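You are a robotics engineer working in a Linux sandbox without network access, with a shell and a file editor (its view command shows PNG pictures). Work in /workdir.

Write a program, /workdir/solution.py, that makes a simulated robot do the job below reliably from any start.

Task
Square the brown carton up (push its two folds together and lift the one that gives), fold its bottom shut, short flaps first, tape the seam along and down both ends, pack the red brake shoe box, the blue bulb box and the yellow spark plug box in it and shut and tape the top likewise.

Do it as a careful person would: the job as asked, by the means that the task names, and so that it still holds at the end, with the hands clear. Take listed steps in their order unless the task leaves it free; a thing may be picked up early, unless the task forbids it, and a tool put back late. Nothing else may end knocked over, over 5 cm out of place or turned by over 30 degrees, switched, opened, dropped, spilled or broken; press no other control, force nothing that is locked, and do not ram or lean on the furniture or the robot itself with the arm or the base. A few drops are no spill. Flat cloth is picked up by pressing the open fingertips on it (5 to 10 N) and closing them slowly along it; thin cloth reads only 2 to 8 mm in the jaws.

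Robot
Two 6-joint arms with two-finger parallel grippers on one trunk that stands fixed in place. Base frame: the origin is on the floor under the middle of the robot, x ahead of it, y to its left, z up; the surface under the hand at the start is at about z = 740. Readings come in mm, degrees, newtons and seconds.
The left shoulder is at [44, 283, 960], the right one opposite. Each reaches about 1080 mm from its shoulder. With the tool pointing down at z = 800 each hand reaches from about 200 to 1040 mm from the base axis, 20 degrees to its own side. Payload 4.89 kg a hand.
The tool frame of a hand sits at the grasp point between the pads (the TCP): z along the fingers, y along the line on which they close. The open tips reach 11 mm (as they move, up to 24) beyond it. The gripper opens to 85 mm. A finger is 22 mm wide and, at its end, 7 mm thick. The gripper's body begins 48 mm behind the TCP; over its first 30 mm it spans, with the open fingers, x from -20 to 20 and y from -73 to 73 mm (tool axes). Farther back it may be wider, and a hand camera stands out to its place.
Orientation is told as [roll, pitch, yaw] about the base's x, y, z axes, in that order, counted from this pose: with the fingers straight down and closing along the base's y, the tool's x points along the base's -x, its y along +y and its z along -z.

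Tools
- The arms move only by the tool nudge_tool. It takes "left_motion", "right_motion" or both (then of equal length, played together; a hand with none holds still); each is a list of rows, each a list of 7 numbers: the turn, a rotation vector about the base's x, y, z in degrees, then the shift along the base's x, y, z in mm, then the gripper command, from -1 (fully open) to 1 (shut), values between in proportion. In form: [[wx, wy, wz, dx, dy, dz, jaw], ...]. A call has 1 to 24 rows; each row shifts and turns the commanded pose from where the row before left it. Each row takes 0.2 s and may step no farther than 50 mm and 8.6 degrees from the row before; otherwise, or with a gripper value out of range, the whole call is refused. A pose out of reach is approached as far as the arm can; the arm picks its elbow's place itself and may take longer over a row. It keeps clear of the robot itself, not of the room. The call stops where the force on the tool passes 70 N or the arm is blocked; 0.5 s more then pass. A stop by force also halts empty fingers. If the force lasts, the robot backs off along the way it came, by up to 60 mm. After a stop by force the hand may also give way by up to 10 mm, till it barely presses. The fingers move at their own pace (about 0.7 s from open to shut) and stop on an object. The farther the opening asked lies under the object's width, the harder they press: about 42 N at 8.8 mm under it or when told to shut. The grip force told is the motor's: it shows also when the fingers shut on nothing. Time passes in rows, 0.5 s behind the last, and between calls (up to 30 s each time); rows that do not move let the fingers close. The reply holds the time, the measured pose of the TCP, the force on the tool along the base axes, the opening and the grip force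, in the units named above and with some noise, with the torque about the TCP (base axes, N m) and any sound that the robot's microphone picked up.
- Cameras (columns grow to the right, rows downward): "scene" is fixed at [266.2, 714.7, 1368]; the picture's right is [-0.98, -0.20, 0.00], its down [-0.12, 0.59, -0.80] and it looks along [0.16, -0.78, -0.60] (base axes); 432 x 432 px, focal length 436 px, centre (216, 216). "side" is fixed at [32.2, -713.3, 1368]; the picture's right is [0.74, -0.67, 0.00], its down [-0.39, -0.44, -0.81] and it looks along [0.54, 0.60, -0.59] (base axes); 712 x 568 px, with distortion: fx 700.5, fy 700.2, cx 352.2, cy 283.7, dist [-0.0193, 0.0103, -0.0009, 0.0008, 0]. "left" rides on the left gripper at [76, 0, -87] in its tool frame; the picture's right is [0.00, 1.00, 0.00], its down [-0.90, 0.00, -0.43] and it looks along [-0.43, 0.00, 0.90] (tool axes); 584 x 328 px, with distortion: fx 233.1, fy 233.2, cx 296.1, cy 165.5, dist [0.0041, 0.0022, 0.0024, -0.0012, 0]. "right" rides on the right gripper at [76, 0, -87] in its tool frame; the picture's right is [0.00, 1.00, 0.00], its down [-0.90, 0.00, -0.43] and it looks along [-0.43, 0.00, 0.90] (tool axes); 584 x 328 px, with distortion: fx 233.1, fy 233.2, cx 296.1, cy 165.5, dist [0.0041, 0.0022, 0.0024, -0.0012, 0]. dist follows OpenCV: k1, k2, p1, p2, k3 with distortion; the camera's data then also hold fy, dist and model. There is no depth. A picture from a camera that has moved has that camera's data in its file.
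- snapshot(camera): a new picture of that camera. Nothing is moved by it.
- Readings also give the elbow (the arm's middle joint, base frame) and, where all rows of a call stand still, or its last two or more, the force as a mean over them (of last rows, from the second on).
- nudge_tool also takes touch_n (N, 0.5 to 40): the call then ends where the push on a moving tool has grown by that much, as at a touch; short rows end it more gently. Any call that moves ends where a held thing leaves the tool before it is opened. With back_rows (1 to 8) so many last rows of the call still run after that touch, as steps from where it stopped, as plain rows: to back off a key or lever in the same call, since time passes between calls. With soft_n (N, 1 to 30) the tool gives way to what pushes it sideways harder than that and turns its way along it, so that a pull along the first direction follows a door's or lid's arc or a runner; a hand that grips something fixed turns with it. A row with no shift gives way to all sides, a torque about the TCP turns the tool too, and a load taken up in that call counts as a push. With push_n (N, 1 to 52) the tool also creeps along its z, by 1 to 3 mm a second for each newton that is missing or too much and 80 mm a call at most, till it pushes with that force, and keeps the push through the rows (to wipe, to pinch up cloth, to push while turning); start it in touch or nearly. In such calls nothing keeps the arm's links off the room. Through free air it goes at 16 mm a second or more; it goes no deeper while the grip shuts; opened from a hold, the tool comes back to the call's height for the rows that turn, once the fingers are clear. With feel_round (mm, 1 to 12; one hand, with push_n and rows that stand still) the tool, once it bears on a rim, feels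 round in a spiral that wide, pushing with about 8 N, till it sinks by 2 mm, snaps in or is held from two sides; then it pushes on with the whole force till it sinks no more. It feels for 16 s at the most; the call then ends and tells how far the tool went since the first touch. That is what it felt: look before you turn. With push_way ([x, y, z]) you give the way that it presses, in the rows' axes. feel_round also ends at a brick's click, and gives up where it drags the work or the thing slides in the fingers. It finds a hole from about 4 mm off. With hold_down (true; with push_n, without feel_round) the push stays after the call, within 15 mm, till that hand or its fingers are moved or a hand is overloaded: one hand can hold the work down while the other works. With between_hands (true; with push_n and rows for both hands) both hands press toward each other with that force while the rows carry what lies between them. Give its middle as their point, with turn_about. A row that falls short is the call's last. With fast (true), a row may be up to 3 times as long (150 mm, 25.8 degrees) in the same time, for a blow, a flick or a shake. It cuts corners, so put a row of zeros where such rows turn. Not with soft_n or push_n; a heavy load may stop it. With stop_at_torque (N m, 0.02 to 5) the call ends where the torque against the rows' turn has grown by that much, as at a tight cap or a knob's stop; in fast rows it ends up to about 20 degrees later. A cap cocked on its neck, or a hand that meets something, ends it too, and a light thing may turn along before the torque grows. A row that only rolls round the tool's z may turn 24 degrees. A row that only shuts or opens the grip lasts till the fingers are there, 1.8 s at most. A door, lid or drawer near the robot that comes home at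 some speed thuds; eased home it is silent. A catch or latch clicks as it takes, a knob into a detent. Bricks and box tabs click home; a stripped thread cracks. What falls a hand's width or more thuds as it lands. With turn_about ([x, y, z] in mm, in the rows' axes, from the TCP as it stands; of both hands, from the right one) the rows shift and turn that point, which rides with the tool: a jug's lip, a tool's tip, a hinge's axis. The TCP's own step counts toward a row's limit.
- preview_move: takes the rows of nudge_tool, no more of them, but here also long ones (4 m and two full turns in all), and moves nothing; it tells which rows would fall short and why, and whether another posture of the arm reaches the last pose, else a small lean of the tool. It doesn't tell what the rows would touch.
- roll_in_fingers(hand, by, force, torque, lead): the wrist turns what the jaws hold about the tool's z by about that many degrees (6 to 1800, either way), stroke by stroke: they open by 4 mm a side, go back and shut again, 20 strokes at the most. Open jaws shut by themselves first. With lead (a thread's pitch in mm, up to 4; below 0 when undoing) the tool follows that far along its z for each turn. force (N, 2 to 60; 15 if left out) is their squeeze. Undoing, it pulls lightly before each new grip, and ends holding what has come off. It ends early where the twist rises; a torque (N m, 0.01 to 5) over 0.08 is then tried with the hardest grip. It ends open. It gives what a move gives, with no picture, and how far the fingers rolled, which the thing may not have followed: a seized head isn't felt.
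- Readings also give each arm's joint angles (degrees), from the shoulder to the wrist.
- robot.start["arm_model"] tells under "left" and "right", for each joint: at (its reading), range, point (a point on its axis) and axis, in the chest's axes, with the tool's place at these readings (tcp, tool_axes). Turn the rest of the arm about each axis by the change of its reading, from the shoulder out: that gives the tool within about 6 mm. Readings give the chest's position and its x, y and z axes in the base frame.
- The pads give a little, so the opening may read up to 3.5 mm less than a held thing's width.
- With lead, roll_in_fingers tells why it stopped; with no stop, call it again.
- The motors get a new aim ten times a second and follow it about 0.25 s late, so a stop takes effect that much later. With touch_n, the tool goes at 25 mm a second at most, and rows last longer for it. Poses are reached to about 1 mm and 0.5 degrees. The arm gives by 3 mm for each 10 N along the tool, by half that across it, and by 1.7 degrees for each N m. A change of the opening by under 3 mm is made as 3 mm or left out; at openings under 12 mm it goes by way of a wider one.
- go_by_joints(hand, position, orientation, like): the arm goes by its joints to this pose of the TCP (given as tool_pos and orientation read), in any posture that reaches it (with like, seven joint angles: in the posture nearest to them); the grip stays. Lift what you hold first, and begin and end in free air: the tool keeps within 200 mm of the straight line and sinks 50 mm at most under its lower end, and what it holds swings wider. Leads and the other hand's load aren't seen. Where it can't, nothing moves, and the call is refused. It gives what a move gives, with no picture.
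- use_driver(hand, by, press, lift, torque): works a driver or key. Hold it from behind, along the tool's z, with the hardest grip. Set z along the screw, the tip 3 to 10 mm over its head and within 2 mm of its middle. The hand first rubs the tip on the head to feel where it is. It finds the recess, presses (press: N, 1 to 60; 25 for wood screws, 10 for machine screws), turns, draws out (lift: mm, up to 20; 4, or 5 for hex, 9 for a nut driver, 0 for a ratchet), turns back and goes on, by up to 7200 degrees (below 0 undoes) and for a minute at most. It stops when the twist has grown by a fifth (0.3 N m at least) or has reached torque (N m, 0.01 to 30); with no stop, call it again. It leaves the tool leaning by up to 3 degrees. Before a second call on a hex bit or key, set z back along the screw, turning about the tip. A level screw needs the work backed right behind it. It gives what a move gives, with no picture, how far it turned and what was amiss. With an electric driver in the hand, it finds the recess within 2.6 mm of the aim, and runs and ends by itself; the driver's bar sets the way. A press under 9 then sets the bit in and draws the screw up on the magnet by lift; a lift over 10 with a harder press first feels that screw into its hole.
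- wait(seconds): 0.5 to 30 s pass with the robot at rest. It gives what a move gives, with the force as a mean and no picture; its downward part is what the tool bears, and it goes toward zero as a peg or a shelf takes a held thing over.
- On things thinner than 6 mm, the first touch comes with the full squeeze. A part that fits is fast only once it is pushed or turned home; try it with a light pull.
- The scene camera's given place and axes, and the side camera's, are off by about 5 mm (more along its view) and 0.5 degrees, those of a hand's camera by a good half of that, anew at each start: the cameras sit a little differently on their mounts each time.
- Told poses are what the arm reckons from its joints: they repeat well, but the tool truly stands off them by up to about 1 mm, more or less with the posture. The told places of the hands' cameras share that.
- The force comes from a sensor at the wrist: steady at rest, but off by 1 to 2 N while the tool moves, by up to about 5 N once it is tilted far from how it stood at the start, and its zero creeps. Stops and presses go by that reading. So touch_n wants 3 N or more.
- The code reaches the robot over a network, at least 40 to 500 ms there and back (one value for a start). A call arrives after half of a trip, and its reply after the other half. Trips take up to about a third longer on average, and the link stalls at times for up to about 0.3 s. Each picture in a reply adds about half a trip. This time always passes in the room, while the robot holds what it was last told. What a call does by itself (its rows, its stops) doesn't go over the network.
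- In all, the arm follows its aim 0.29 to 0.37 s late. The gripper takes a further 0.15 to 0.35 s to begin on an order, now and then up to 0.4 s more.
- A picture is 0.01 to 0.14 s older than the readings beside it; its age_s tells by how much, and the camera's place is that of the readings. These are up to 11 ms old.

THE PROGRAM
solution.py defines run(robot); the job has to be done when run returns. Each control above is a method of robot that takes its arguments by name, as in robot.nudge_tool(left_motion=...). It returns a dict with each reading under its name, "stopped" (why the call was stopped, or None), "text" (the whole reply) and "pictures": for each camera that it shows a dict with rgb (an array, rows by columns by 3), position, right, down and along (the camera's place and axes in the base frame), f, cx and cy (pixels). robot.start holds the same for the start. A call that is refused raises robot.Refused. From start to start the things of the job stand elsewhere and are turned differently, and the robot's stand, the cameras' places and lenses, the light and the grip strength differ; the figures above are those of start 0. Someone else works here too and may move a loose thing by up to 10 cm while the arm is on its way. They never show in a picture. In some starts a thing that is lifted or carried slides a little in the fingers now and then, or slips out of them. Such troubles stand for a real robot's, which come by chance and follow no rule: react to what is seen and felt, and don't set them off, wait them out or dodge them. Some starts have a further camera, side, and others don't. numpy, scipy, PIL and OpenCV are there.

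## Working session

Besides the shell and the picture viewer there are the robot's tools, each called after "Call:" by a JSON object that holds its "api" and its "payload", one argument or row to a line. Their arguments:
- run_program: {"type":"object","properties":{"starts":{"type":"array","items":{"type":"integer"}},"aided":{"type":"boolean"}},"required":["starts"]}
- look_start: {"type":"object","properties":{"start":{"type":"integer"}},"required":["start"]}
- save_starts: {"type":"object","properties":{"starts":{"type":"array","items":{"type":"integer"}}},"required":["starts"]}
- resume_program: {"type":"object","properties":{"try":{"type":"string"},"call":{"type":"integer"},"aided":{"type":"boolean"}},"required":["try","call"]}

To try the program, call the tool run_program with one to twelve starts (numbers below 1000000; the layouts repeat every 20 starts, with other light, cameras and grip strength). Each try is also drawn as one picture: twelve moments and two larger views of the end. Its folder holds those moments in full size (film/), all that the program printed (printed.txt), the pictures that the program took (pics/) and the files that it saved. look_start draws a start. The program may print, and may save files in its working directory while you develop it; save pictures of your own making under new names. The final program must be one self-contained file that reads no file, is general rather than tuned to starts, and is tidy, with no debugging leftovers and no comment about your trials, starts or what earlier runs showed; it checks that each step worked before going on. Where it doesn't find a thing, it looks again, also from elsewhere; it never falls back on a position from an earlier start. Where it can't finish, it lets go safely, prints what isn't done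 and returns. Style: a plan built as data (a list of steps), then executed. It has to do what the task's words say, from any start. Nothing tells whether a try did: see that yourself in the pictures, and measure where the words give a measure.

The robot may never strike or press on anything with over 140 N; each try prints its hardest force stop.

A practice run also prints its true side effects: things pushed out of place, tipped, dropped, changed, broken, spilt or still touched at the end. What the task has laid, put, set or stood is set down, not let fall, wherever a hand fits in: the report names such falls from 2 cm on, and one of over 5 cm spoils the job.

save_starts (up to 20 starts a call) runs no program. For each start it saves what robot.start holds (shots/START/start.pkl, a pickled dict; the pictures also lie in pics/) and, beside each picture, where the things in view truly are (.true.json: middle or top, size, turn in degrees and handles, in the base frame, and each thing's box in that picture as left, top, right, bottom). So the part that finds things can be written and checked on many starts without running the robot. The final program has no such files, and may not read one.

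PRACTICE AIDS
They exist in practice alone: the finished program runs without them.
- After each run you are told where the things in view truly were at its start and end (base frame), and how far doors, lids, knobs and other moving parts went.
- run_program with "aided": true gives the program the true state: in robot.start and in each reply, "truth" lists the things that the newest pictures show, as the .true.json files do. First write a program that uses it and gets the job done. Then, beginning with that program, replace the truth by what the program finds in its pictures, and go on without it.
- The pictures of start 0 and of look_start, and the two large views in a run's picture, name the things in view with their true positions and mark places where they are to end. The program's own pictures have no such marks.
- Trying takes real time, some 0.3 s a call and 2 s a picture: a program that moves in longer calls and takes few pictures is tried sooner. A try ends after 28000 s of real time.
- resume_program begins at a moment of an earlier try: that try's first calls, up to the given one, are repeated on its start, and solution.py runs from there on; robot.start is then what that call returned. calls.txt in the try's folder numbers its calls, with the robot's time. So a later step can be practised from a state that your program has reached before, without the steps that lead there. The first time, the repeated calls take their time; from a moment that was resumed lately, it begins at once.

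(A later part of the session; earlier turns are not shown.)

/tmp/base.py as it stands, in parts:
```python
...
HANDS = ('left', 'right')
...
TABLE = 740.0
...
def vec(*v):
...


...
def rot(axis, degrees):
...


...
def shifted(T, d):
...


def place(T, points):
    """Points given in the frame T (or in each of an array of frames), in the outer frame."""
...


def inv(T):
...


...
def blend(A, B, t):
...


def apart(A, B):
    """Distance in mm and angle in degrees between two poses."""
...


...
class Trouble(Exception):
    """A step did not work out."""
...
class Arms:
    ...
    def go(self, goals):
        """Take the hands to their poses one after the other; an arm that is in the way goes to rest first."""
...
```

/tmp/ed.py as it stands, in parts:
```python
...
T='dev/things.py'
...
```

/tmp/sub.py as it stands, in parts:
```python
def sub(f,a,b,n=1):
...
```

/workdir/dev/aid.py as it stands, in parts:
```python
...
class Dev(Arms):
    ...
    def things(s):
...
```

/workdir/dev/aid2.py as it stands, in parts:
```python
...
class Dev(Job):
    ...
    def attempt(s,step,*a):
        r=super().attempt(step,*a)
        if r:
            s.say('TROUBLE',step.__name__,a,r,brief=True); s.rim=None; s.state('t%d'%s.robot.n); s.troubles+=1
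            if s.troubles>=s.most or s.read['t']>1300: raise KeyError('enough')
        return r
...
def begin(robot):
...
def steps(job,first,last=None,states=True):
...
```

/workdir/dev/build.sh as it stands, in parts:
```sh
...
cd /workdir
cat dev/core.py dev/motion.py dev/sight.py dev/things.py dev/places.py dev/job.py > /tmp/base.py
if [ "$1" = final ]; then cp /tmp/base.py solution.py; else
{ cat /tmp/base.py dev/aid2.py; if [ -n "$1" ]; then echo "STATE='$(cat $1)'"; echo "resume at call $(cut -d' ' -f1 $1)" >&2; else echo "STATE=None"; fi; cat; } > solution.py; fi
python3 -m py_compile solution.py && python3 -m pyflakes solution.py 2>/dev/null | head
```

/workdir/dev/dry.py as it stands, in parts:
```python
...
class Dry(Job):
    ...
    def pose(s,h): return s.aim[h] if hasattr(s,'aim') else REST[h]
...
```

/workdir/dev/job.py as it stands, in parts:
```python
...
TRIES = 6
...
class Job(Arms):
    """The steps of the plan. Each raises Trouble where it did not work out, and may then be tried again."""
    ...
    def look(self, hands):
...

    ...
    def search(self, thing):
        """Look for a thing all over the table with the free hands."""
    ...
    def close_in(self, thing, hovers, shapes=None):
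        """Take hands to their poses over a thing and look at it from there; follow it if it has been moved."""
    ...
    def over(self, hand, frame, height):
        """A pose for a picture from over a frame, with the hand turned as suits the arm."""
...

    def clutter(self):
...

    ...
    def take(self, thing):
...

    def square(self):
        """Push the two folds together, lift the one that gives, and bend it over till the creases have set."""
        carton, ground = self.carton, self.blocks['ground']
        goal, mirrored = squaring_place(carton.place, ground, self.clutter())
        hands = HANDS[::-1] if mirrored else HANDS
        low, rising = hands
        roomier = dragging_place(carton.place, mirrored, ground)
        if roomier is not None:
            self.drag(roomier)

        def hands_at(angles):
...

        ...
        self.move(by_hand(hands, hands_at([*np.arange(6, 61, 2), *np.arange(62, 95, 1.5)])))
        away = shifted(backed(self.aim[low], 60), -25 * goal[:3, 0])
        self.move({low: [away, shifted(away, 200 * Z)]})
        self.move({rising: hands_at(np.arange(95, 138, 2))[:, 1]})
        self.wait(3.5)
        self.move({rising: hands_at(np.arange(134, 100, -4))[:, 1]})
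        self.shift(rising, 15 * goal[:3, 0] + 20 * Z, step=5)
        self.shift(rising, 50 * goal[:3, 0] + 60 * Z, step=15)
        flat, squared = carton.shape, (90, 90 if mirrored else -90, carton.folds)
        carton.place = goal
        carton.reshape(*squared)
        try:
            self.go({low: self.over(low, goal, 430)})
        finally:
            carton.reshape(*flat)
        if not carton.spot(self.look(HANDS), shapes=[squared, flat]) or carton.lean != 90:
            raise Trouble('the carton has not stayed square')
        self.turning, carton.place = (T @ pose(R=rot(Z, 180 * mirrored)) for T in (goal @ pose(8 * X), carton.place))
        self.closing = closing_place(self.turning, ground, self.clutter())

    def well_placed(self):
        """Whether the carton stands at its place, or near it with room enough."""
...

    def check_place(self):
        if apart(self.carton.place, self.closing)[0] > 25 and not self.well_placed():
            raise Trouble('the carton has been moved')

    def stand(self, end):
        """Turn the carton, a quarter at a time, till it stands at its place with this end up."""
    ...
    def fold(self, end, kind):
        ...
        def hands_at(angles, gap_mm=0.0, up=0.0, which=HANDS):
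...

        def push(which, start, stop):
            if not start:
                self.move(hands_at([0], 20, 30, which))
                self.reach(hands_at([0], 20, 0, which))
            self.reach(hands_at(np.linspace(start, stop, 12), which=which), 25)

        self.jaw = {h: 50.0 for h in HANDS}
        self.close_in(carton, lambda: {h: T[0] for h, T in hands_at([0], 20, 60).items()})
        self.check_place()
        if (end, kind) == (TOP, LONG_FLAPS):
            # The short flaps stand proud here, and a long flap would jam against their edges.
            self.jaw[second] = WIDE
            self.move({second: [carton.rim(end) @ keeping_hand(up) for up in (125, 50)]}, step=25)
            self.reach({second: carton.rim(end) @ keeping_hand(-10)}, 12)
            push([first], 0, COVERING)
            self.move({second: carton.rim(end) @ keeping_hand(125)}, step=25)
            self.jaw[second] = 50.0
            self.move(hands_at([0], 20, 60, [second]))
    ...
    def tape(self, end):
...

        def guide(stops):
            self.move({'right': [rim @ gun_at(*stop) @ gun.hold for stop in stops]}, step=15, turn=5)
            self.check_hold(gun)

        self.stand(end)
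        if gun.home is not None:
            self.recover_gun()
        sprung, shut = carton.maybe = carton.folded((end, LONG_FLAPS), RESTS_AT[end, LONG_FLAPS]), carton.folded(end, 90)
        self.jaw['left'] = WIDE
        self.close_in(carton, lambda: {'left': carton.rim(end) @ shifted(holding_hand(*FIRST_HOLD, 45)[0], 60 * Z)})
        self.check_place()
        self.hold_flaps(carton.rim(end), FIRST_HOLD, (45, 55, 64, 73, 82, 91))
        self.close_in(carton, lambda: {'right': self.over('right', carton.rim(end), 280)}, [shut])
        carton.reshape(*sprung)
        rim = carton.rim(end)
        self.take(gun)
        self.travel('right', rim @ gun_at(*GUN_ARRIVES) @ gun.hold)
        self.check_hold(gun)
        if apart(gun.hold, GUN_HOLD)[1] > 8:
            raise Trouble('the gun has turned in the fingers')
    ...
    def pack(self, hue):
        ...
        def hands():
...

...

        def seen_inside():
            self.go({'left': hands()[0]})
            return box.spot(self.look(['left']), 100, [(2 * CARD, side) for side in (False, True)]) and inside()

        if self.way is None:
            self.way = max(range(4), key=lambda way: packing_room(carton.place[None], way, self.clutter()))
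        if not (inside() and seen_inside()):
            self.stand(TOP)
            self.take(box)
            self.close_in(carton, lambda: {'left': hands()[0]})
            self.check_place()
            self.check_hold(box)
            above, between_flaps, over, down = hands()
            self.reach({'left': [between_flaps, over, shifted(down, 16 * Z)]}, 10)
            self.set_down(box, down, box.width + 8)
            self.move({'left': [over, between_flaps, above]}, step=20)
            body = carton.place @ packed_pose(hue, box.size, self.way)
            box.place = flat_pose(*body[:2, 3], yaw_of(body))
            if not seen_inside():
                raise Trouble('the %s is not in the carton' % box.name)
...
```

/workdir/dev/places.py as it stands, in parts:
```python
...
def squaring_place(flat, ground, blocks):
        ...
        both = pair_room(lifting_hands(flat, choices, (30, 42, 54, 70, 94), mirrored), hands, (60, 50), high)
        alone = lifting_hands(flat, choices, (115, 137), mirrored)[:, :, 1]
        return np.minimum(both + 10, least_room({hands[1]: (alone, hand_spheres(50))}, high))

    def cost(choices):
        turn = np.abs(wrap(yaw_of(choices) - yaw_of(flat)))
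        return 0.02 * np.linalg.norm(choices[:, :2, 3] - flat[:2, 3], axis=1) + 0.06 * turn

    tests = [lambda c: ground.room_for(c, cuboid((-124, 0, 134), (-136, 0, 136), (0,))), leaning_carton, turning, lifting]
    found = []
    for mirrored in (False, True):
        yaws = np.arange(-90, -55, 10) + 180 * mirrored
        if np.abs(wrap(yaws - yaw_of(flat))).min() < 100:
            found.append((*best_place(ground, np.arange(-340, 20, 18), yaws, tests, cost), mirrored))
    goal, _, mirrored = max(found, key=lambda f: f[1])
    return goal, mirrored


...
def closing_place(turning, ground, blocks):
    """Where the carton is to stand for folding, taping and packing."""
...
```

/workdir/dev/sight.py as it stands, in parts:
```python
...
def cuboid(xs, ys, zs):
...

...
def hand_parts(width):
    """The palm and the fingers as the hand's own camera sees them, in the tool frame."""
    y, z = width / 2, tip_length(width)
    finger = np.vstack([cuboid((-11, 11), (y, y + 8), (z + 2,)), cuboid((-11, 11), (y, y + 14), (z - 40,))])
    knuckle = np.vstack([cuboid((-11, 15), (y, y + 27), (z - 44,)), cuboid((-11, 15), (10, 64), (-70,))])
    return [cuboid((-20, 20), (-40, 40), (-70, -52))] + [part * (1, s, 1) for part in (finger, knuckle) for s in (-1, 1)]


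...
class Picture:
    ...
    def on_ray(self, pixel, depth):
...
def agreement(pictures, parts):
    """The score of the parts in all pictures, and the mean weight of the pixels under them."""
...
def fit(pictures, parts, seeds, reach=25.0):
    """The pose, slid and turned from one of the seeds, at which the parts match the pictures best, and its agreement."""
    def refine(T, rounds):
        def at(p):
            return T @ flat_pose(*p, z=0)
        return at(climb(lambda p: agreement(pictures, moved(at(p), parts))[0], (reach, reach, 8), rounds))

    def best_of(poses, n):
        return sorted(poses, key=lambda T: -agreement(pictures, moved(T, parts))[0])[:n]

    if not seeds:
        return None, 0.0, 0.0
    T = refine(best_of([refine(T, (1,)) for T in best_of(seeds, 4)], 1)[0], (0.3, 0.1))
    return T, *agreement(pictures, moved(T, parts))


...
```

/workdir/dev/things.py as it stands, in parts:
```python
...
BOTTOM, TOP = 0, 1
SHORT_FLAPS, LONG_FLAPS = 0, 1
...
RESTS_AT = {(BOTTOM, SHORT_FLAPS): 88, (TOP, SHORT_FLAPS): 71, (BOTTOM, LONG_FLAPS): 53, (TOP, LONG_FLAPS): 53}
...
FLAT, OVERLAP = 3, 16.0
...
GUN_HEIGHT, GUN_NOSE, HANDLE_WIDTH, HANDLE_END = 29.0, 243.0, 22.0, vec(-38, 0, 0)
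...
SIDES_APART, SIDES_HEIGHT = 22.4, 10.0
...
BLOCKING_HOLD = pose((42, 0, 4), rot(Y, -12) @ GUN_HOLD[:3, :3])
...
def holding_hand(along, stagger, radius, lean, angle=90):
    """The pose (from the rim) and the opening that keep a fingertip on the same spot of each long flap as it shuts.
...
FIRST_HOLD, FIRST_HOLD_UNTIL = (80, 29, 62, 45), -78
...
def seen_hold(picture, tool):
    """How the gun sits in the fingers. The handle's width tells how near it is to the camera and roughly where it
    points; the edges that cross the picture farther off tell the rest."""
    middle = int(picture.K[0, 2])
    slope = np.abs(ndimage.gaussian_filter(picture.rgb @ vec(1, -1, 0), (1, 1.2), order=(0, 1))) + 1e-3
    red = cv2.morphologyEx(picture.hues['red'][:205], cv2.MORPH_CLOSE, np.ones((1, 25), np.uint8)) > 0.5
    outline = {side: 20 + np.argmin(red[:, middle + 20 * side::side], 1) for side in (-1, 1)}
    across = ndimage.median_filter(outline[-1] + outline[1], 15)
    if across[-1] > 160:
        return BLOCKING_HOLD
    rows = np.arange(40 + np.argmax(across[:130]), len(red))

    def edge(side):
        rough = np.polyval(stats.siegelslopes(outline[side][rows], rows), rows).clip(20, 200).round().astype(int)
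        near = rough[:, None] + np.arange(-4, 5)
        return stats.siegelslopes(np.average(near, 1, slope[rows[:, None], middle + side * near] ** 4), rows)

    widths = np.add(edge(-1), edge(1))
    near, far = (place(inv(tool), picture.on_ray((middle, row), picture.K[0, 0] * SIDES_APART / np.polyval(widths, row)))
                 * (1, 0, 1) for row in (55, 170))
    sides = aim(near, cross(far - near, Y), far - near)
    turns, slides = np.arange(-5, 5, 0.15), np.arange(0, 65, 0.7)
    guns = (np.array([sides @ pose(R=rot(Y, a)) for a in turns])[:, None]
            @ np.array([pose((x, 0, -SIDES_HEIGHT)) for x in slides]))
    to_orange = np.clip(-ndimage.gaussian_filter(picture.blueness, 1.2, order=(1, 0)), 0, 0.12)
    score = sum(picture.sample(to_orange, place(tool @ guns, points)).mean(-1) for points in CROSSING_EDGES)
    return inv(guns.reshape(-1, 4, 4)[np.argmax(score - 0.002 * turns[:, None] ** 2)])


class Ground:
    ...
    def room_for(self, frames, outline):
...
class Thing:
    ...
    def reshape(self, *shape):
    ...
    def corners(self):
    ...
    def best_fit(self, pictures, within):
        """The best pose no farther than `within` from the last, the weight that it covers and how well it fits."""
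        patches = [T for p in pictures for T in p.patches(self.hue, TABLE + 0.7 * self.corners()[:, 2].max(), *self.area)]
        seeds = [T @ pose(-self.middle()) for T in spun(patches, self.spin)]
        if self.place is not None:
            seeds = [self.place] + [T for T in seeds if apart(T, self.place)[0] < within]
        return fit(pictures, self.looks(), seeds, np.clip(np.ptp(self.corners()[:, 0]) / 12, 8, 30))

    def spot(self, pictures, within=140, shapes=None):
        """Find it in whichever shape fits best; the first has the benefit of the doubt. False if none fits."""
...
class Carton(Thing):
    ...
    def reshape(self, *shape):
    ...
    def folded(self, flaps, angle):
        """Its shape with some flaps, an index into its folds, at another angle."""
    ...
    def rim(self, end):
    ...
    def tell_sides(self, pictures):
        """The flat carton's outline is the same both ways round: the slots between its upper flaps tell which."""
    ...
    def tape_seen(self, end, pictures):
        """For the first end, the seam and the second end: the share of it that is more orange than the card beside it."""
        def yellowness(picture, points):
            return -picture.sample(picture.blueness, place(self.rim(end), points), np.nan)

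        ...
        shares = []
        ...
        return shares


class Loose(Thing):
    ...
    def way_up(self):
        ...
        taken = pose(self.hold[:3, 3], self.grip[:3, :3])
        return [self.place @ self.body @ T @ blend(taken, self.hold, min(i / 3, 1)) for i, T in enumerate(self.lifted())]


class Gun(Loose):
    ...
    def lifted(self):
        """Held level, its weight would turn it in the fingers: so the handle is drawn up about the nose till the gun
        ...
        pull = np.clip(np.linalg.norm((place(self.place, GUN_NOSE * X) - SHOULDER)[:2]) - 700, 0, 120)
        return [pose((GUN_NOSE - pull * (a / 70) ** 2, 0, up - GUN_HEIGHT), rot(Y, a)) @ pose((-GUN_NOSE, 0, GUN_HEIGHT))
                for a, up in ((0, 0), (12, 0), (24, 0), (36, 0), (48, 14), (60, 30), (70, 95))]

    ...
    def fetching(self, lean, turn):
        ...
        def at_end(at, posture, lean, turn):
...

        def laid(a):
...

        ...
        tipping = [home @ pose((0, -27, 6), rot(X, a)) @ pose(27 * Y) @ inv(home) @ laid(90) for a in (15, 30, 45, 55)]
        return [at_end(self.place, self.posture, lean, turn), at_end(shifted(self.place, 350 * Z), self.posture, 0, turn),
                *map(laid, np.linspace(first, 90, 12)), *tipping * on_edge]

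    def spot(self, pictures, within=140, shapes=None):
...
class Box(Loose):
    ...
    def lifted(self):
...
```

```bash
cd /workdir; export OMP_NUM_THREADS=1; cat > /tmp/e5.py <<'E'
exec(open('/tmp/sub.py').read())
f='dev/job.py'
sub(f,'''        flat, squared = carton.shape, (90, 90 if mirrored else -90, carton.folds)
        carton.place = goal
        carton.reshape(*squared)
        try:
            self.go({low: self.over(low, goal, 430)})
        finally:
            carton.reshape(*flat)
        if not carton.spot(self.look(HANDS), shapes=[squared, flat]) or carton.lean != 90:
            raise Trouble('the carton has not stayed square')
        self.turning, carton.place = (T @ pose(R=rot(Z, 180 * mirrored)) for T in (goal @ pose(8 * X), carton.place))
        self.closing = closing_place(self.turning, ground, self.clutter())
''','''        self.turning = carton.place = goal @ pose(8 * X, rot(Z, 180 * mirrored))
        carton.reshape(90, 90 if mirrored else -90, carton.folds)

    def square(self):
        carton = self.carton
        if carton.lean != 90:
            self.push_folds()
        self.go({'left': self.over('left', carton.place, 430)})
        pictures = self.look(HANDS)
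        if not carton.spot(pictures, shapes=[carton.shape, (FLAT, 0, carton.folds)]):
            self.search(carton)
        if carton.lean != 90:
            carton.tell_sides(pictures)
            raise Trouble('the carton has not stayed square')
        self.closing = closing_place(self.turning, self.blocks['ground'], self.clutter())
''')
sub(f,'''    def square(self):
        """Push the two''','''    def push_folds(self):
        """Push the two''')
sub(f,'''    def check_place(self):
        if apart(self.carton.place, self.closing)[0] > 25 and not self.well_placed():
            raise Trouble('the carton has been moved')
''','''    def displaced(self):
        return apart(self.carton.place, self.closing)[0] > 25 and not self.well_placed()

    def meet_carton(self, hovers):
        """Take hands to their poses over the carton, and check that it still stands at its place."""
        self.close_in(self.carton, hovers)
        if self.displaced():
            raise Trouble('the carton has been moved')
''')
sub(f,'''        self.close_in(carton, lambda: {h: T[0] for h, T in hands_at([0], 20, 60).items()})
        self.check_place()
''','''        self.meet_carton(lambda: {h: T[0] for h, T in hands_at([0], 20, 60).items()})
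''')
sub(f,'''        self.close_in(carton, lambda: {'left': carton.rim(end) @ shifted(holding_hand(*FIRST_HOLD, 45)[0], 60 * Z)})
        self.check_place()
''','''        self.meet_carton(lambda: {'left': carton.rim(end) @ shifted(holding_hand(*FIRST_HOLD, 45)[0], 60 * Z)})
''')
sub(f,'''            self.stand(TOP)
            self.take(box)
            self.close_in(carton, lambda: {'left': hands()[0]})
            self.check_place()
''','''            if self.displaced():
                self.stand(TOP)
            self.take(box)
            self.meet_carton(lambda: {'left': hands()[0]})
''')
sub(f,'''        sprung, shut = carton.maybe = carton.folded((end, LONG_FLAPS), RESTS_AT[end, LONG_FLAPS]), carton.folded(end, 90)
''','''        sprung, shut = carton.folded((end, LONG_FLAPS), RESTS_AT[end, LONG_FLAPS]), carton.folded(end, 90)
        carton.maybe = [sprung, shut]
''')
f='dev/sight.py'
sub(f,'''    return [cuboid((-20, 20), (-40, 40), (-70, -52))] + [part * (1, s, 1) for part in (finger, knuckle) for s in (-1, 1)]
''','''    palm = cuboid((-20, 20), (-40, 40), (-70, -52))
    return [palm] + [part * (1, s, 1) for part in (finger, knuckle) for s in (-1, 1)]
''')
sub(f,'''The pose, slid and turned from one of the seeds, at which the parts match the pictures best, and its agreement.''','''The pose, slid and turned from one of the seeds, where the parts match the pictures best; and its agreement.''')
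f='dev/things.py'
sub(f,'''    near, far = (place(inv(tool), picture.on_ray((middle, row), picture.K[0, 0] * SIDES_APART / np.polyval(widths, row)))
                 * (1, 0, 1) for row in (55, 170))
''','''    depths = {row: picture.K[0, 0] * SIDES_APART / np.polyval(widths, row) for row in (55, 170)}
    near, far = (place(inv(tool), picture.on_ray((middle, row), depth)) * (1, 0, 1) for row, depth in depths.items())
''')
sub(f,'''        patches = [T for p in pictures for T in p.patches(self.hue, TABLE + 0.7 * self.corners()[:, 2].max(), *self.area)]
''','''        height = TABLE + 0.7 * self.corners()[:, 2].max()
        patches = [T for p in pictures for T in p.patches(self.hue, height, *self.area)]
''')
sub(f,'''For the first end, the seam and the second end: the share of it that is more orange than the card beside it.''','''For the first end, the seam and the second end: the share that is more orange than the card beside it.''')
sub(f,'''        return [self.place @ self.body @ T @ blend(taken, self.hold, min(i / 3, 1)) for i, T in enumerate(self.lifted())]
''','''        body = self.place @ self.body
        return [body @ T @ blend(taken, self.hold, min(i / 3, 1)) for i, T in enumerate(self.lifted())]
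''')
sub(f,'''        return [pose((GUN_NOSE - pull * (a / 70) ** 2, 0, up - GUN_HEIGHT), rot(Y, a)) @ pose((-GUN_NOSE, 0, GUN_HEIGHT))
''','''        nose = vec(GUN_NOSE, 0, -GUN_HEIGHT)
        return [pose(nose + (-pull * (a / 70) ** 2, 0, up), rot(Y, a)) @ pose(-nose)
''')
sub(f,'''        return [at_end(self.place, self.posture, lean, turn), at_end(shifted(self.place, 350 * Z), self.posture, 0, turn),
                *map(laid, np.linspace(first, 90, 12)), *tipping * on_edge]
''','''        taking = [at_end(shifted(self.place, up * Z), self.posture, a, turn) for up, a in ((0, lean), (350, 0))]
        return [*taking, *map(laid, np.linspace(first, 90, 12)), *tipping * on_edge]
''')
f='dev/places.py'
sub(f,'''    tests = [lambda c: ground.room_for(c, cuboid((-124, 0, 134), (-136, 0, 136), (0,))), leaning_carton, turning, lifting]
''','''    outline = cuboid((-124, 0, 134), (-136, 0, 136), (0,))
    tests = [lambda choices: ground.room_for(choices, outline), leaning_carton, turning, lifting]
''')
f='dev/aid2.py'
sub(f,'most=3','most=7'); sub(f,"s.read['t']>1300","s.read['t']>1700")
E
python3 /tmp/e5.py; awk 'length>120{print FILENAME":"FNR": "length": "$0}' dev/{core,motion,sight,things,places,job}.py; dev/build.sh <<'E'
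def run(robot): steps(begin(robot),0)
E
python3 dev/t_hold.py 'runs/058_start46' | tail -3
(python3 dev/dry.py 1 12 15 2 > /tmp/d1.txt 2>&1 &  python3 dev/dry.py 16 18 19 6 > /tmp/d2.txt 2>&1; wait); cat /tmp/d1.txt /tmp/d2.txt | cut -c1-420
```

```text
058_start46/c590r g32 [-4.6 -1.1] [ 2.  -0.2] 
058_start46/c594r g32 [-4.7 -1.3] [1.1 0.9] 
[0.  0.5] [1.4 1.1]
1 (530, -269, -90) (429, -281, -126) c6 r1921 49s 1:{l.ground:-2} [(2,-90,30,30),(2,0,-30,50),(6,0,-30,67),(6,-90,45,43),(6,-90,45,17),(6,0,-15,23)]
12 (528, -211, -87) (468, -208, -126) c5 r1876 51s  [(2,-90,45,44),(2,0,-15,63),(6,90,-45,20),(6,90,-75,33),(6,0,-30,39)]
15 (528, -319, -90) (463, -258, -122) c6 r1892 48s 1:{r.ground:2,r.tapegun:4} [(2,-90,30,33),(2,0,0,45),(6,0,0,58),(6,-90,45,48),(6,-90,45,15),(6,0,0,23)]
2 (611, -278, -67) (584, -93, -160) c5 r1952 86s 12:{r.upperarm:-3} [(2,-90,45,19),(2,0,30,61),(6,-90,45,18),(6,-90,45,21),(6,0,15,23)]
16 (405, -97, -57) (433, -190, -125) c4 r1855 49s  [(2,-90,45,20),(6,90,-45,20),(6,90,-60,28),(6,0,-30,27)]
18 (533, -283, -87) (450, -204, -126) c4 r1807 44s 1:{l.ground:4} [(2,-90,45,14),(6,0,-15,51),(6,-90,45,61),(6,-90,45,27)]
19 (528, -240, -87) (464, -232, -126) c6 r1897 47s 1:{l.ground:-3} [(2,-90,45,48),(2,0,-15,57),(6,0,-15,67),(6,-90,45,51),(6,-90,45,23),(6,0,-15,31)]
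6 (505, -251, -80) (413, -248, -125) c4 r1788 38s  [(2,-90,45,27),(6,0,-30,44),(6,-90,30,58),(6,-90,45,27)]
```

Call:
{"api": "run_program", "payload": {
  "starts": [61,72,55,56,58,59,82,66],
  "aided": true
}}

```text
start 61: the program ran to its end; ended at 902 s after 458 calls; force stops 0; side effects: none; picture: runs/063_start61/film.png
truly, at the start (base frame, mm): brown carton middle [333.0, -137.0, 742.0], turned -90.0 degrees; red brake shoe box middle [521.0, 117.0, 776.0], turned -102.0 degrees; brown carton inside top [288.0, -137.0, 828.0], turned -90.0 degrees; blue bulb box middle [434.0, 141.0, 780.0], turned -106.0 degrees; yellow spark plug box middle [353.0, 164.0, 771.0], turned -109.0 degrees; carton leaflet middle [793.0, -309.0, 873.0], turned -96.0 degrees; water tub middle [766.0, 300.0, 767.0], turned -90.0 degrees; red tape gun middle [440.0, -566.0, 769.0], turned -2.0 degrees; spares board middle [434.0, 141.0, 749.0], turned -106.0 degrees; brown carton right top flap middle [421.0, -343.0, 745.0], turned to -0.0 degrees (shut 90.0, open 0.0); brown carton back top flap middle [425.0, -308.0, 752.0], turned to 0.0 degrees (shut 90.0, open 0.0); yellow duster middle [609.0, -743.0, 762.0], its own corners [[668.0, -720.0, 745.0], [715.0, -784.0, 757.0], [559.0, -685.0, 783.0], [604.0, -653.0, 741.0]], 20% lying open; brown carton right wall middle [331.0, -343.0, 745.0], turned to 2.0 degrees (shut 90.0, open 0.0); brown carton back wall middle [332.0, -307.0, 752.0], turned to 178.0 degrees (shut 90.0, open 0.0); brown carton front top flap middle [427.0, -138.0, 742.0], turned to 0.0 degrees (shut 90.0, open 0.0)
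truly, at the end (base frame, mm): brown carton middle [504.0, -333.0, 792.0], turned -126.0 degrees; brown carton right top flap middle [386.0, -347.0, 839.0], turned to 90.0 degrees (shut 90.0, open 0.0); brown carton front top flap middle [469.0, -307.0, 843.0], turned to 90.3 degrees (shut 90.0, open 0.0); brown carton right wall middle [361.0, -383.0, 792.0], turned to 88.6 degrees (shut 90.0, open 0.0); red tape gun middle [441.0, -569.0, 769.0], turned -3.0 degrees; brown carton back top flap middle [396.0, -260.0, 843.0], turned to 90.3 degrees (shut 90.0, open 0.0); brown carton left top flap middle [479.0, -220.0, 839.0], turned to 90.0 degrees (shut 90.0, open 0.0); spares board middle [434.0, 141.0, 749.0], turned -106.0 degrees
truly, parts that move: brown carton right top flap turns from 90 (shut) to 0 (open) degrees: -0 at the start, -0 to 119 on the way, 90 at the end; brown carton back top flap turns from 90 (shut) to 0 (open) degrees: 0 at the start, -0.5 to 90.3 on the way, 90.3 at the end; brown carton right wall turns from 90 (shut) to 0 (open) degrees: 2 at the start, 2 to 135 on the way, 88.6 at the end; brown carton back wall turns from 90 (shut) to 0 (open) degrees: 178 at the start, 45 to 178 on the way, 91.4 at the end; brown carton front top flap turns from 90 (shut) to 0 (open) degrees: 0 at the start, -1.1 to 90.3 on the way, 90.3 at the end; brown carton left top flap turns from 90 (shut) to 0 (open) degrees: 0 at the start, 0 to 120.6 on the way, 90 at the end; brown carton left wall turns from 90 (shut) to 0 (open) degrees: 2 at the start, 2 to 135 on the way, 88.6 at the end; brown carton right bottom flap turns from 90 (shut) to 0 (open) degrees: -0 at the start, -0 to 149.7 on the way, 89.8 at the end
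[458 902s] all done

start 72: the program ran to its end; ended at 857 s after 433 calls; force stops 0; side effects: none; picture: runs/063_start72/film.png
truly, at the start (base frame, mm): brown carton middle [472.0, -182.0, 742.0], turned -88.0 degrees; red brake shoe box middle [370.0, 128.0, 776.0], turned 128.0 degrees; brown carton inside top [428.0, -184.0, 828.0], turned -88.0 degrees; blue bulb box middle [445.0, 178.0, 780.0], turned 124.0 degrees; yellow spark plug box middle [515.0, 226.0, 771.0], turned 121.0 degrees; brown carton back top flap middle [573.0, -348.0, 752.0], turned to 0.0 degrees (shut 90.0, open 0.0); brown carton right top flap middle [570.0, -384.0, 745.0], turned to -0.0 degrees (shut 90.0, open 0.0); carton leaflet middle [886.0, -250.0, 873.0], turned -90.0 degrees; brown carton back wall middle [479.0, -352.0, 752.0], turned to 178.0 degrees (shut 90.0, open 0.0); brown carton right wall middle [480.0, -387.0, 745.0], turned to 2.0 degrees (shut 90.0, open 0.0); brown carton front top flap middle [566.0, -179.0, 742.0], turned to 0.0 degrees (shut 90.0, open 0.0); brown carton left top flap middle [561.0, -144.0, 749.0], turned to 0.0 degrees (shut 90.0, open 0.0); spares board middle [445.0, 178.0, 749.0], turned 124.0 degrees; brown carton left wall middle [471.0, -147.0, 749.0], turned to 2.0 degrees (shut 90.0, open 0.0); brown carton back bottom flap middle [385.0, -355.0, 752.0], turned to 0.0 degrees (shut 90.0, open 0.0); brown carton right bottom flap middle [390.0, -390.0, 745.0], turned to -0.0 degrees (shut 90.0, open 0.0)
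truly, at the end (base frame, mm): brown carton middle [528.0, -270.0, 792.0], turned -126.0 degrees; brown carton right top flap middle [410.0, -284.0, 839.0], turned to 90.0 degrees (shut 90.0, open 0.0); red tape gun middle [462.0, -593.0, 769.0], turned -1.0 degrees; brown carton right wall middle [386.0, -319.0, 792.0], turned to 88.7 degrees (shut 90.0, open 0.0); brown carton front top flap middle [493.0, -244.0, 843.0], turned to 90.3 degrees (shut 90.0, open 0.0); spares board middle [445.0, 178.0, 749.0], turned 124.0 degrees; brown carton back top flap middle [420.0, -196.0, 843.0], turned to 90.3 degrees (shut 90.0, open 0.0)
truly, parts that move: brown carton back top flap turns from 90 (shut) to 0 (open) degrees: 0 at the start, 0 to 90.3 on the way, 90.3 at the end; brown carton right top flap turns from 90 (shut) to 0 (open) degrees: -0 at the start, -0 to 118.6 on the way, 90 at the end; brown carton back wall turns from 90 (shut) to 0 (open) degrees: 178 at the start, 45 to 178 on the way, 91.3 at the end; brown carton right wall turns from 90 (shut) to 0 (open) degrees: 2 at the start, 2 to 135 on the way, 88.7 at the end; brown carton front top flap turns from 90 (shut) to 0 (open) degrees: 0 at the start, -1.2 to 90.3 on the way, 90.3 at the end; brown carton left top flap turns from 90 (shut) to 0 (open) degrees: 0 at the start, 0 to 119.9 on the way, 90 at the end; brown carton left wall turns from 90 (shut) to 0 (open) degrees: 2 at the start, 2 to 135 on the way, 88.7 at the end; brown carton back bottom flap turns from 90 (shut) to 0 (open) degrees: 0 at the start, 0 to 90.3 on the way, 90 at the end
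[433 857s] all done

start 55: the program ran to its end; ended at 1025 s after 522 calls; force stops 0; side effects: none; picture: runs/063_start55/film.png
truly, at the start (base frame, mm): brown carton middle [495.0, -230.0, 742.0], turned -86.0 degrees; red brake shoe box middle [525.0, 62.0, 776.0], turned -170.0 degrees; brown carton inside top [451.0, -233.0, 828.0], turned -86.0 degrees; blue bulb box middle [515.0, 152.0, 780.0], turned -174.0 degrees; yellow spark plug box middle [506.0, 236.0, 771.0], turned -177.0 degrees; spares board middle [515.0, 152.0, 749.0], turned -174.0 degrees; brown carton back top flap middle [601.0, -393.0, 752.0], turned to 0.0 degrees (shut 90.0, open 0.0); brown carton right top flap middle [600.0, -428.0, 745.0], turned to -0.0 degrees (shut 90.0, open 0.0); brown carton back wall middle [508.0, -400.0, 752.0], turned to 178.0 degrees (shut 90.0, open 0.0); brown carton right wall middle [510.0, -435.0, 745.0], turned to 2.0 degrees (shut 90.0, open 0.0); carton leaflet middle [791.0, -175.0, 873.0], turned -94.0 degrees; water tub middle [816.0, 250.0, 767.0], turned -90.0 degrees; brown carton left top flap middle [582.0, -188.0, 749.0], turned to 0.0 degrees (shut 90.0, open 0.0); brown carton left wall middle [493.0, -195.0, 749.0], turned to 2.0 degrees (shut 90.0, open 0.0); brown carton front top flap middle [589.0, -223.0, 742.0], turned to 0.0 degrees (shut 90.0, open 0.0); brown carton back bottom flap middle [414.0, -406.0, 752.0], turned to 0.0 degrees (shut 90.0, open 0.0)
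truly, at the end (base frame, mm): brown carton middle [544.0, -326.0, 792.0], turned -124.0 degrees; brown carton right top flap middle [427.0, -343.0, 839.0], turned to 90.0 degrees (shut 90.0, open 0.0); brown carton right wall middle [403.0, -379.0, 792.0], turned to 88.7 degrees (shut 90.0, open 0.0); brown carton front top flap middle [509.0, -301.0, 843.0], turned to 90.3 degrees (shut 90.0, open 0.0); red tape gun middle [435.0, -620.0, 769.0], turned 5.0 degrees; brown carton back top flap middle [434.0, -255.0, 843.0], turned to 90.3 degrees (shut 90.0, open 0.0)
truly, parts that move: brown carton back top flap turns from 90 (shut) to 0 (open) degrees: 0 at the start, -0.1 to 90.3 on the way, 90.3 at the end; brown carton right top flap turns from 90 (shut) to 0 (open) degrees: -0 at the start, -0 to 119.3 on the way, 90 at the end; brown carton back wall turns from 90 (shut) to 0 (open) degrees: 178 at the start, 45 to 178 on the way, 91.3 at the end; brown carton right wall turns from 90 (shut) to 0 (open) degrees: 2 at the start, 2 to 135 on the way, 88.7 at the end; brown carton left top flap turns from 90 (shut) to 0 (open) degrees: 0 at the start, 0 to 118.3 on the way, 90 at the end; brown carton left wall turns from 90 (shut) to 0 (open) degrees: 2 at the start, 2 to 135 on the way, 88.7 at the end; brown carton front top flap turns from 90 (shut) to 0 (open) degrees: 0 at the start, -0.8 to 90.3 on the way, 90.3 at the end; brown carton back bottom flap turns from 90 (shut) to 0 (open) degrees: 0 at the start, 0 to 90.3 on the way, 90 at the end
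[263 536s] TROUBLE stand (1,) a move was stopped: a pose was out of reach
[326 667s] TROUBLE pack ('yellow',) a move was stopped: stopped in row 6 (left hand): the held thing left the tool; the commanded pose is now the measured one
[343 692s] TROUBLE pack ('yellow',) a move was stopped: stopped in row 3 (left hand): the held thing left the tool; the commanded pose is now the measured one
[364 730s] TROUBLE pack ('yellow',) a move was stopped: stopped in row 5 (left hand): the held thing left the tool; the commanded pose is now the measured one
[522 1024s] all done

start 56: the program ran to its end; ended at 865 s after 422 calls; force stops 0; side effects: none; picture: runs/063_start56/film.png
truly, at the start (base frame, mm): brown carton middle [421.0, -77.0, 742.0], turned 4.0 degrees; red brake shoe box middle [537.0, 354.0, 776.0], turned -9.0 degrees; brown carton inside top [424.0, -121.0, 828.0], turned 4.0 degrees; blue bulb box middle [518.0, 266.0, 780.0], turned -12.0 degrees; yellow spark plug box middle [500.0, 183.0, 771.0], turned -16.0 degrees; carton leaflet middle [844.0, -237.0, 873.0], turned -101.0 degrees; brown carton back bottom flap middle [597.0, -159.0, 752.0], turned to 0.0 degrees (shut 90.0, open 0.0); spares board middle [518.0, 266.0, 749.0], turned -12.0 degrees; brown carton back wall middle [591.0, -65.0, 752.0], turned to 178.0 degrees (shut 90.0, open 0.0); brown carton back top flap middle [584.0, 28.0, 752.0], turned to 0.0 degrees (shut 90.0, open 0.0); brown carton front bottom flap middle [427.0, -170.0, 742.0], turned to 0.0 degrees (shut 90.0, open 0.0); brown carton right top flap middle [620.0, 27.0, 745.0], turned to -0.0 degrees (shut 90.0, open 0.0); brown carton left bottom flap middle [392.0, -169.0, 749.0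], turned to 0.0 degrees (shut 90.0, open 0.0); brown carton front top flap middle [415.0, 17.0, 742.0], turned to 0.0 degrees (shut 90.0, open 0.0); brown carton left top flap middle [380.0, 11.0, 749.0], turned to 0.0 degrees (shut 90.0, open 0.0); brown carton left wall middle [386.0, -79.0, 749.0], turned to 2.0 degrees (shut 90.0, open 0.0)
truly, at the end (base frame, mm): brown carton middle [511.0, -247.0, 792.0], turned -125.0 degrees; red tape gun middle [406.0, -494.0, 769.0], turned -4.0 degrees; brown carton right top flap middle [393.0, -263.0, 839.0], turned to 90.0 degrees (shut 90.0, open 0.0); brown carton right wall middle [369.0, -299.0, 792.0], turned to 88.7 degrees (shut 90.0, open 0.0); spares board middle [518.0, 266.0, 749.0], turned -12.0 degrees; brown carton front top flap middle [476.0, -223.0, 843.0], turned to 90.3 degrees (shut 90.0, open 0.0)
truly, parts that move: brown carton back bottom flap turns from 90 (shut) to 0 (open) degrees: 0 at the start, 0 to 90.3 on the way, 90 at the end; brown carton back wall turns from 90 (shut) to 0 (open) degrees: 178 at the start, 45 to 178 on the way, 91.3 at the end; brown carton back top flap turns from 90 (shut) to 0 (open) degrees: 0 at the start, 0 to 90.3 on the way, 90.3 at the end; brown carton front bottom flap turns from 90 (shut) to 0 (open) degrees: 0 at the start, 0 to 90.3 on the way, 90 at the end; brown carton right top flap turns from 90 (shut) to 0 (open) degrees: -0 at the start, -0 to 118.4 on the way, 90 at the end; brown carton left bottom flap turns from 90 (shut) to 0 (open) degrees: 0 at the start, 0 to 149.1 on the way, 89.8 at the end; brown carton front top flap turns from 90 (shut) to 0 (open) degrees: 0 at the start, -0.6 to 90.3 on the way, 90.3 at the end; brown carton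 left top flap turns from 90 (shut) to 0 (open) degrees: 0 at the start, 0 to 118.2 on the way, 90 at the end
[422 864s] all done

start 58: the program ran to its end; ended at 940 s after 429 calls; force stops 0; side effects: none; picture: runs/063_start58/film.png
truly, at the start (base frame, mm): brown carton middle [381.0, -183.0, 742.0], turned -68.0 degrees; red brake shoe box middle [383.0, 214.0, 776.0], turned 0.0 degrees; brown carton inside top [339.0, -200.0, 828.0], turned -68.0 degrees; blue bulb box middle [378.0, 124.0, 780.0], turned -3.0 degrees; yellow spark plug box middle [373.0, 39.0, 771.0], turned -7.0 degrees; water tub middle [816.0, 250.0, 767.0], turned -90.0 degrees; brown carton right top flap middle [541.0, -339.0, 745.0], turned to -0.0 degrees (shut 90.0, open 0.0); red tape gun middle [446.0, -603.0, 769.0], turned -4.0 degrees; brown carton back top flap middle [532.0, -305.0, 752.0], turned to 0.0 degrees (shut 90.0, open 0.0); spares board middle [378.0, 124.0, 749.0], turned -3.0 degrees; brown carton back wall middle [445.0, -341.0, 752.0], turned to 178.0 degrees (shut 90.0, open 0.0); yellow duster middle [659.0, -793.0, 762.0], its own corners [[719.0, -770.0, 745.0], [765.0, -834.0, 757.0], [609.0, -734.0, 783.0], [655.0, -703.0, 741.0]], 20% lying open; brown carton back bottom flap middle [358.0, -376.0, 752.0], turned to 0.0 degrees (shut 90.0, open 0.0); carton leaflet middle [836.0, -164.0, 873.0], turned -104.0 degrees; brown carton left top flap middle [451.0, -117.0, 749.0], turned to 0.0 degrees (shut 90.0, open 0.0); brown carton front top flap middle [468.0, -148.0, 742.0], turned to 0.0 degrees (shut 90.0, open 0.0)
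truly, at the end (base frame, mm): brown carton middle [529.0, -275.0, 792.0], turned -125.0 degrees; brown carton right top flap middle [411.0, -290.0, 839.0], turned to 90.0 degrees (shut 90.0, open 0.0); red tape gun middle [439.0, -604.0, 769.0], turned -5.0 degrees; brown carton right wall middle [386.0, -326.0, 792.0], turned to 88.6 degrees (shut 90.0, open 0.0); brown carton front top flap middle [493.0, -250.0, 843.0], turned to 90.3 degrees (shut 90.0, open 0.0); brown carton back top flap middle [420.0, -203.0, 843.0], turned to 90.3 degrees (shut 90.0, open 0.0)
truly, parts that move: brown carton right top flap turns from 90 (shut) to 0 (open) degrees: -0 at the start, -0 to 119 on the way, 90 at the end; brown carton back top flap turns from 90 (shut) to 0 (open) degrees: 0 at the start, -0.1 to 90.3 on the way, 90.3 at the end; brown carton back wall turns from 90 (shut) to 0 (open) degrees: 178 at the start, 45 to 178 on the way, 91.4 at the end; brown carton back bottom flap turns from 90 (shut) to 0 (open) degrees: 0 at the start, 0 to 90.3 on the way, 90 at the end; brown carton left top flap turns from 90 (shut) to 0 (open) degrees: 0 at the start, 0 to 118 on the way, 90 at the end; brown carton front top flap turns from 90 (shut) to 0 (open) degrees: 0 at the start, -0.6 to 90.3 on the way, 90.3 at the end; brown carton left wall turns from 90 (shut) to 0 (open) degrees: 2 at the start, 2 to 135 on the way, 88.6 at the end; brown carton front bottom flap turns from 90 (shut) to 0 (open) degrees: 0 at the start, 0 to 90.3 on the way, 90 at the end
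[429 939s] all done

start 59: the program ran to its end; ended at 259 s after 109 calls; force stops 1, the hardest at 80 N; side effects: none; picture: runs/063_start59/film.png
truly, at the start (base frame, mm): brown carton middle [371.0, -127.0, 742.0], turned -81.0 degrees; red brake shoe box middle [386.0, 264.0, 776.0], turned 21.0 degrees; brown carton inside top [327.0, -134.0, 828.0], turned -81.0 degrees; blue bulb box middle [412.0, 178.0, 780.0], turned 17.0 degrees; yellow spark plug box middle [437.0, 97.0, 771.0], turned 14.0 degrees; brown carton back top flap middle [490.0, -281.0, 752.0], turned to 0.0 degrees (shut 90.0, open 0.0); brown carton front top flap middle [464.0, -113.0, 742.0], turned to 0.0 degrees (shut 90.0, open 0.0); brown carton back wall middle [397.0, -295.0, 752.0], turned to 178.0 degrees (shut 90.0, open 0.0); brown carton left top flap middle [454.0, -79.0, 749.0], turned to 0.0 degrees (shut 90.0, open 0.0); brown carton right wall middle [403.0, -330.0, 745.0], turned to 2.0 degrees (shut 90.0, open 0.0); carton leaflet middle [827.0, -229.0, 873.0], turned -103.0 degrees; water tub middle [816.0, 250.0, 767.0], turned -90.0 degrees; spares board middle [412.0, 178.0, 749.0], turned 17.0 degrees; brown carton left wall middle [365.0, -93.0, 749.0], turned to 2.0 degrees (shut 90.0, open 0.0); brown carton back bottom flap middle [305.0, -310.0, 752.0], turned to 0.0 degrees (shut 90.0, open 0.0); brown carton right bottom flap middle [314.0, -344.0, 745.0], turned to -0.0 degrees (shut 90.0, open 0.0)
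truly, at the end (base frame, mm): brown carton middle [518.0, -140.0, 742.0], turned -85.0 degrees; red brake shoe box middle [389.0, 263.0, 776.0], turned 24.0 degrees; brown carton inside top [474.0, -144.0, 828.0], turned -85.0 degrees; blue bulb box middle [420.0, 179.0, 780.0], turned 20.0 degrees; yellow spark plug box middle [449.0, 99.0, 771.0], turned 17.0 degrees; brown carton back bottom flap middle [438.0, -298.0, 824.0], turned to 0.0 degrees (shut 90.0, open 0.0); brown carton right bottom flap middle [445.0, -343.0, 781.0], turned to -0.0 degrees (shut 90.0, open 0.0); brown carton front bottom flap middle [425.0, -148.0, 742.0], turned to 0.2 degrees (shut 90.0, open 0.0); brown carton left bottom flap middle [425.0, -102.0, 785.0], turned to 0.0 degrees (shut 90.0, open 0.0); brown carton back wall middle [531.0, -290.0, 824.0], turned to 152.4 degrees (shut 90.0, open 0.0); brown carton right wall middle [535.0, -335.0, 781.0], turned to 27.6 degrees (shut 90.0, open 0.0); brown carton left wall middle [514.0, -94.0, 785.0], turned to 27.6 degrees (shut 90.0, open 0.0); brown carton back top flap middle [625.0, -282.0, 824.0], turned to 0.0 degrees (shut 90.0, open 0.0); brown carton right top flap middle [625.0, -328.0, 781.0], turned to -0.0 degrees (shut 90.0, open 0.0); brown carton front top flap middle [612.0, -132.0, 742.0], turned to 0.2 degrees (shut 90.0, open 0.0); brown carton left top flap middle [604.0, -87.0, 785.0], turned to 0.0 degrees (shut 90.0, open 0.0)
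truly, parts that move: brown carton back top flap turns from 90 (shut) to 0 (open) degrees: 0 at the start, 0 to 0 on the way, 0 at the end; brown carton front top flap turns from 90 (shut) to 0 (open) degrees: 0 at the start, 0 to 0.2 on the way, 0.2 at the end; brown carton back wall turns from 90 (shut) to 0 (open) degrees: 178 at the start, 87.9 to 178 on the way, 152.4 at the end; brown carton left top flap turns from 90 (shut) to 0 (open) degrees: 0 at the start, 0 to 0 on the way, 0 at the end; brown carton right wall turns from 90 (shut) to 0 (open) degrees: 2 at the start, 2 to 92.1 on the way, 27.6 at the end; brown carton left wall turns from 90 (shut) to 0 (open) degrees: 2 at the start, 2 to 92.1 on the way, 27.6 at the end; brown carton back bottom flap turns from 90 (shut) to 0 (open) degrees: 0 at the start, 0 to 0 on the way, 0 at the end; brown carton right bottom flap turns from 90 (shut) to 0 (open) degrees: -0 at the start, -0 to -0 on the way, -0 at the end
[50 154s] TROUBLE stand (0,) a move was stopped: stopped in row 6 (right hand): the force on the tool passed its limit at 80 N (the readings are from after the stop); the
[79 222s] TROUBLE stand (0,) a move was stopped: a pose was out of reach
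[85 230s] TROUBLE stand (0,) a move was stopped: a pose was out of reach
[91 238s] TROUBLE stand (0,) a move was stopped: a pose was out of reach
[98 247s] TROUBLE stand (0,) a move was stopped: a pose was out of reach
[105 256s] TROUBLE stand (0,) a move was stopped: a pose was out of reach
[109 259s] GAVE UP at 2

start 82: the program ran to its end; ended at 1079 s after 582 calls; force stops 0; side effects: none; picture: runs/063_start82/film.png
truly, at the start (base frame, mm): brown carton middle [583.0, -195.0, 742.0], turned -66.0 degrees; red brake shoe box middle [582.0, 99.0, 776.0], turned 121.0 degrees; brown carton inside top [543.0, -213.0, 828.0], turned -66.0 degrees; blue bulb box middle [662.0, 141.0, 780.0], turned 118.0 degrees; yellow spark plug box middle [737.0, 180.0, 771.0], turned 114.0 degrees; brown carton back wall middle [654.0, -349.0, 752.0], turned to 178.0 degrees (shut 90.0, open 0.0); brown carton back top flap middle [739.0, -310.0, 752.0], turned to 0.0 degrees (shut 90.0, open 0.0); brown carton right top flap middle [750.0, -344.0, 745.0], turned to -0.0 degrees (shut 90.0, open 0.0); brown carton right wall middle [668.0, -381.0, 745.0], turned to 2.0 degrees (shut 90.0, open 0.0); brown carton back bottom flap middle [568.0, -388.0, 752.0], turned to 0.0 degrees (shut 90.0, open 0.0); brown carton right bottom flap middle [586.0, -419.0, 745.0], turned to -0.0 degrees (shut 90.0, open 0.0); spares board middle [662.0, 141.0, 749.0], turned 118.0 degrees; brown carton front top flap middle [669.0, -156.0, 742.0], turned to 0.0 degrees (shut 90.0, open 0.0); brown carton left top flap middle [651.0, -125.0, 749.0], turned to 0.0 degrees (shut 90.0, open 0.0); brown carton left wall middle [569.0, -163.0, 749.0], turned to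 2.0 degrees (shut 90.0, open 0.0); brown carton front bottom flap middle [498.0, -234.0, 742.0], turned to 0.0 degrees (shut 90.0, open 0.0)
truly, at the end (base frame, mm): brown carton middle [621.0, -179.0, 792.0], turned -157.0 degrees
truly, parts that move: brown carton back wall turns from 90 (shut) to 0 (open) degrees: 178 at the start, 45 to 178 on the way, 91.3 at the end; brown carton back top flap turns from 90 (shut) to 0 (open) degrees: 0 at the start, 0 to 90.3 on the way, 90.3 at the end; brown carton right top flap turns from 90 (shut) to 0 (open) degrees: -0 at the start, -0 to 117.6 on the way, 90 at the end; brown carton right wall turns from 90 (shut) to 0 (open) degrees: 2 at the start, 2 to 135 on the way, 88.7 at the end; brown carton back bottom flap turns from 90 (shut) to 0 (open) degrees: 0 at the start, 0 to 90.3 on the way, 90 at the end; brown carton right bottom flap turns from 90 (shut) to 0 (open) degrees: -0 at the start, -0 to 149 on the way, 89.8 at the end; brown carton front top flap turns from 90 (shut) to 0 (open) degrees: 0 at the start, -0.5 to 90.3 on the way, 90.3 at the end; brown carton left top flap turns from 90 (shut) to 0 (open) degrees: 0 at the start, 0 to 120.1 on the way, 90 at the end
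[154 350s] TROUBLE tape (0,) no tape is heard coming off the roll
[331 642s] TROUBLE pack ('red',) a move was stopped: stopped in row 6 (left hand): the held thing left the tool; the commanded pose is now the measured one
[472 905s] TROUBLE tape (1,) a move was stopped: stopped in row 9 (right hand): the held thing left the tool; the commanded pose is now the measured one
[582 1079s] all done

start 66: the program ran to its end; ended at 1062 s after 459 calls; force stops 0; side effects: none; picture: runs/063_start66/film.png
truly, at the start (base frame, mm): brown carton middle [375.0, -216.0, 742.0], turned -28.0 degrees; red brake shoe box middle [401.0, 241.0, 776.0], turned -19.0 degrees; brown carton inside top [355.0, -255.0, 828.0], turned -28.0 degrees; blue bulb box middle [366.0, 158.0, 780.0], turned -23.0 degrees; yellow spark plug box middle [334.0, 79.0, 771.0], turned -26.0 degrees; brown carton right bottom flap middle [515.0, -391.0, 745.0], turned to -0.0 degrees (shut 90.0, open 0.0); brown carton back bottom flap middle [482.0, -378.0, 752.0], turned to 0.0 degrees (shut 90.0, open 0.0); brown carton back wall middle [526.0, -295.0, 752.0], turned to 178.0 degrees (shut 90.0, open 0.0); brown carton right top flap middle [599.0, -231.0, 745.0], turned to -0.0 degrees (shut 90.0, open 0.0); brown carton back top flap middle [569.0, -212.0, 752.0], turned to 0.0 degrees (shut 90.0, open 0.0); carton leaflet middle [810.0, -207.0, 873.0], turned -83.0 degrees; red tape gun middle [431.0, -598.0, 769.0], turned -9.0 degrees; spares board middle [366.0, 158.0, 749.0], turned -23.0 degrees; brown carton front bottom flap middle [332.0, -299.0, 742.0], turned to 0.0 degrees (shut 90.0, open 0.0); water tub middle [766.0, 250.0, 767.0], turned -90.0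 degrees; brown carton left bottom flap middle [303.0, -279.0, 749.0], turned to 0.0 degrees (shut 90.0, open 0.0)
truly, at the end (base frame, mm): brown carton middle [476.0, -290.0, 792.0], turned -123.0 degrees; brown carton right top flap middle [359.0, -310.0, 839.0], turned to 90.0 degrees (shut 90.0, open 0.0); red tape gun middle [425.0, -600.0, 769.0], turned -11.0 degrees; brown carton front top flap middle [440.0, -267.0, 843.0], turned to 90.3 degrees (shut 90.0, open 0.0); brown carton right wall middle [336.0, -347.0, 792.0], turned to 88.6 degrees (shut 90.0, open 0.0); brown carton back top flap middle [365.0, -222.0, 843.0], turned to 90.3 degrees (shut 90.0, open 0.0); spares board middle [366.0, 158.0, 749.0], turned -23.0 degrees
truly, parts that move: brown carton right bottom flap turns from 90 (shut) to 0 (open) degrees: -0 at the start, -0 to 149.4 on the way, 89.8 at the end; brown carton back bottom flap turns from 90 (shut) to 0 (open) degrees: 0 at the start, 0 to 90.3 on the way, 90 at the end; brown carton back wall turns from 90 (shut) to 0 (open) degrees: 178 at the start, 45 to 178 on the way, 91.4 at the end; brown carton right top flap turns from 90 (shut) to 0 (open) degrees: -0 at the start, -0 to 118.8 on the way, 90 at the end; brown carton back top flap turns from 90 (shut) to 0 (open) degrees: 0 at the start, 0 to 90.3 on the way, 90.3 at the end; brown carton front bottom flap turns from 90 (shut) to 0 (open) degrees: 0 at the start, 0 to 90.3 on the way, 90 at the end; brown carton left bottom flap turns from 90 (shut) to 0 (open) degrees: 0 at the start, 0 to 148.6 on the way, 89.8 at the end; brown carton left wall turns from 90 (shut) to 0 (open) degrees: 2 at the start, 2 to 135 on the way, 88.6 at the end
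[275 652s] TROUBLE pack ('yellow',) the yellow box was not caught
[459 1061s] all done
```

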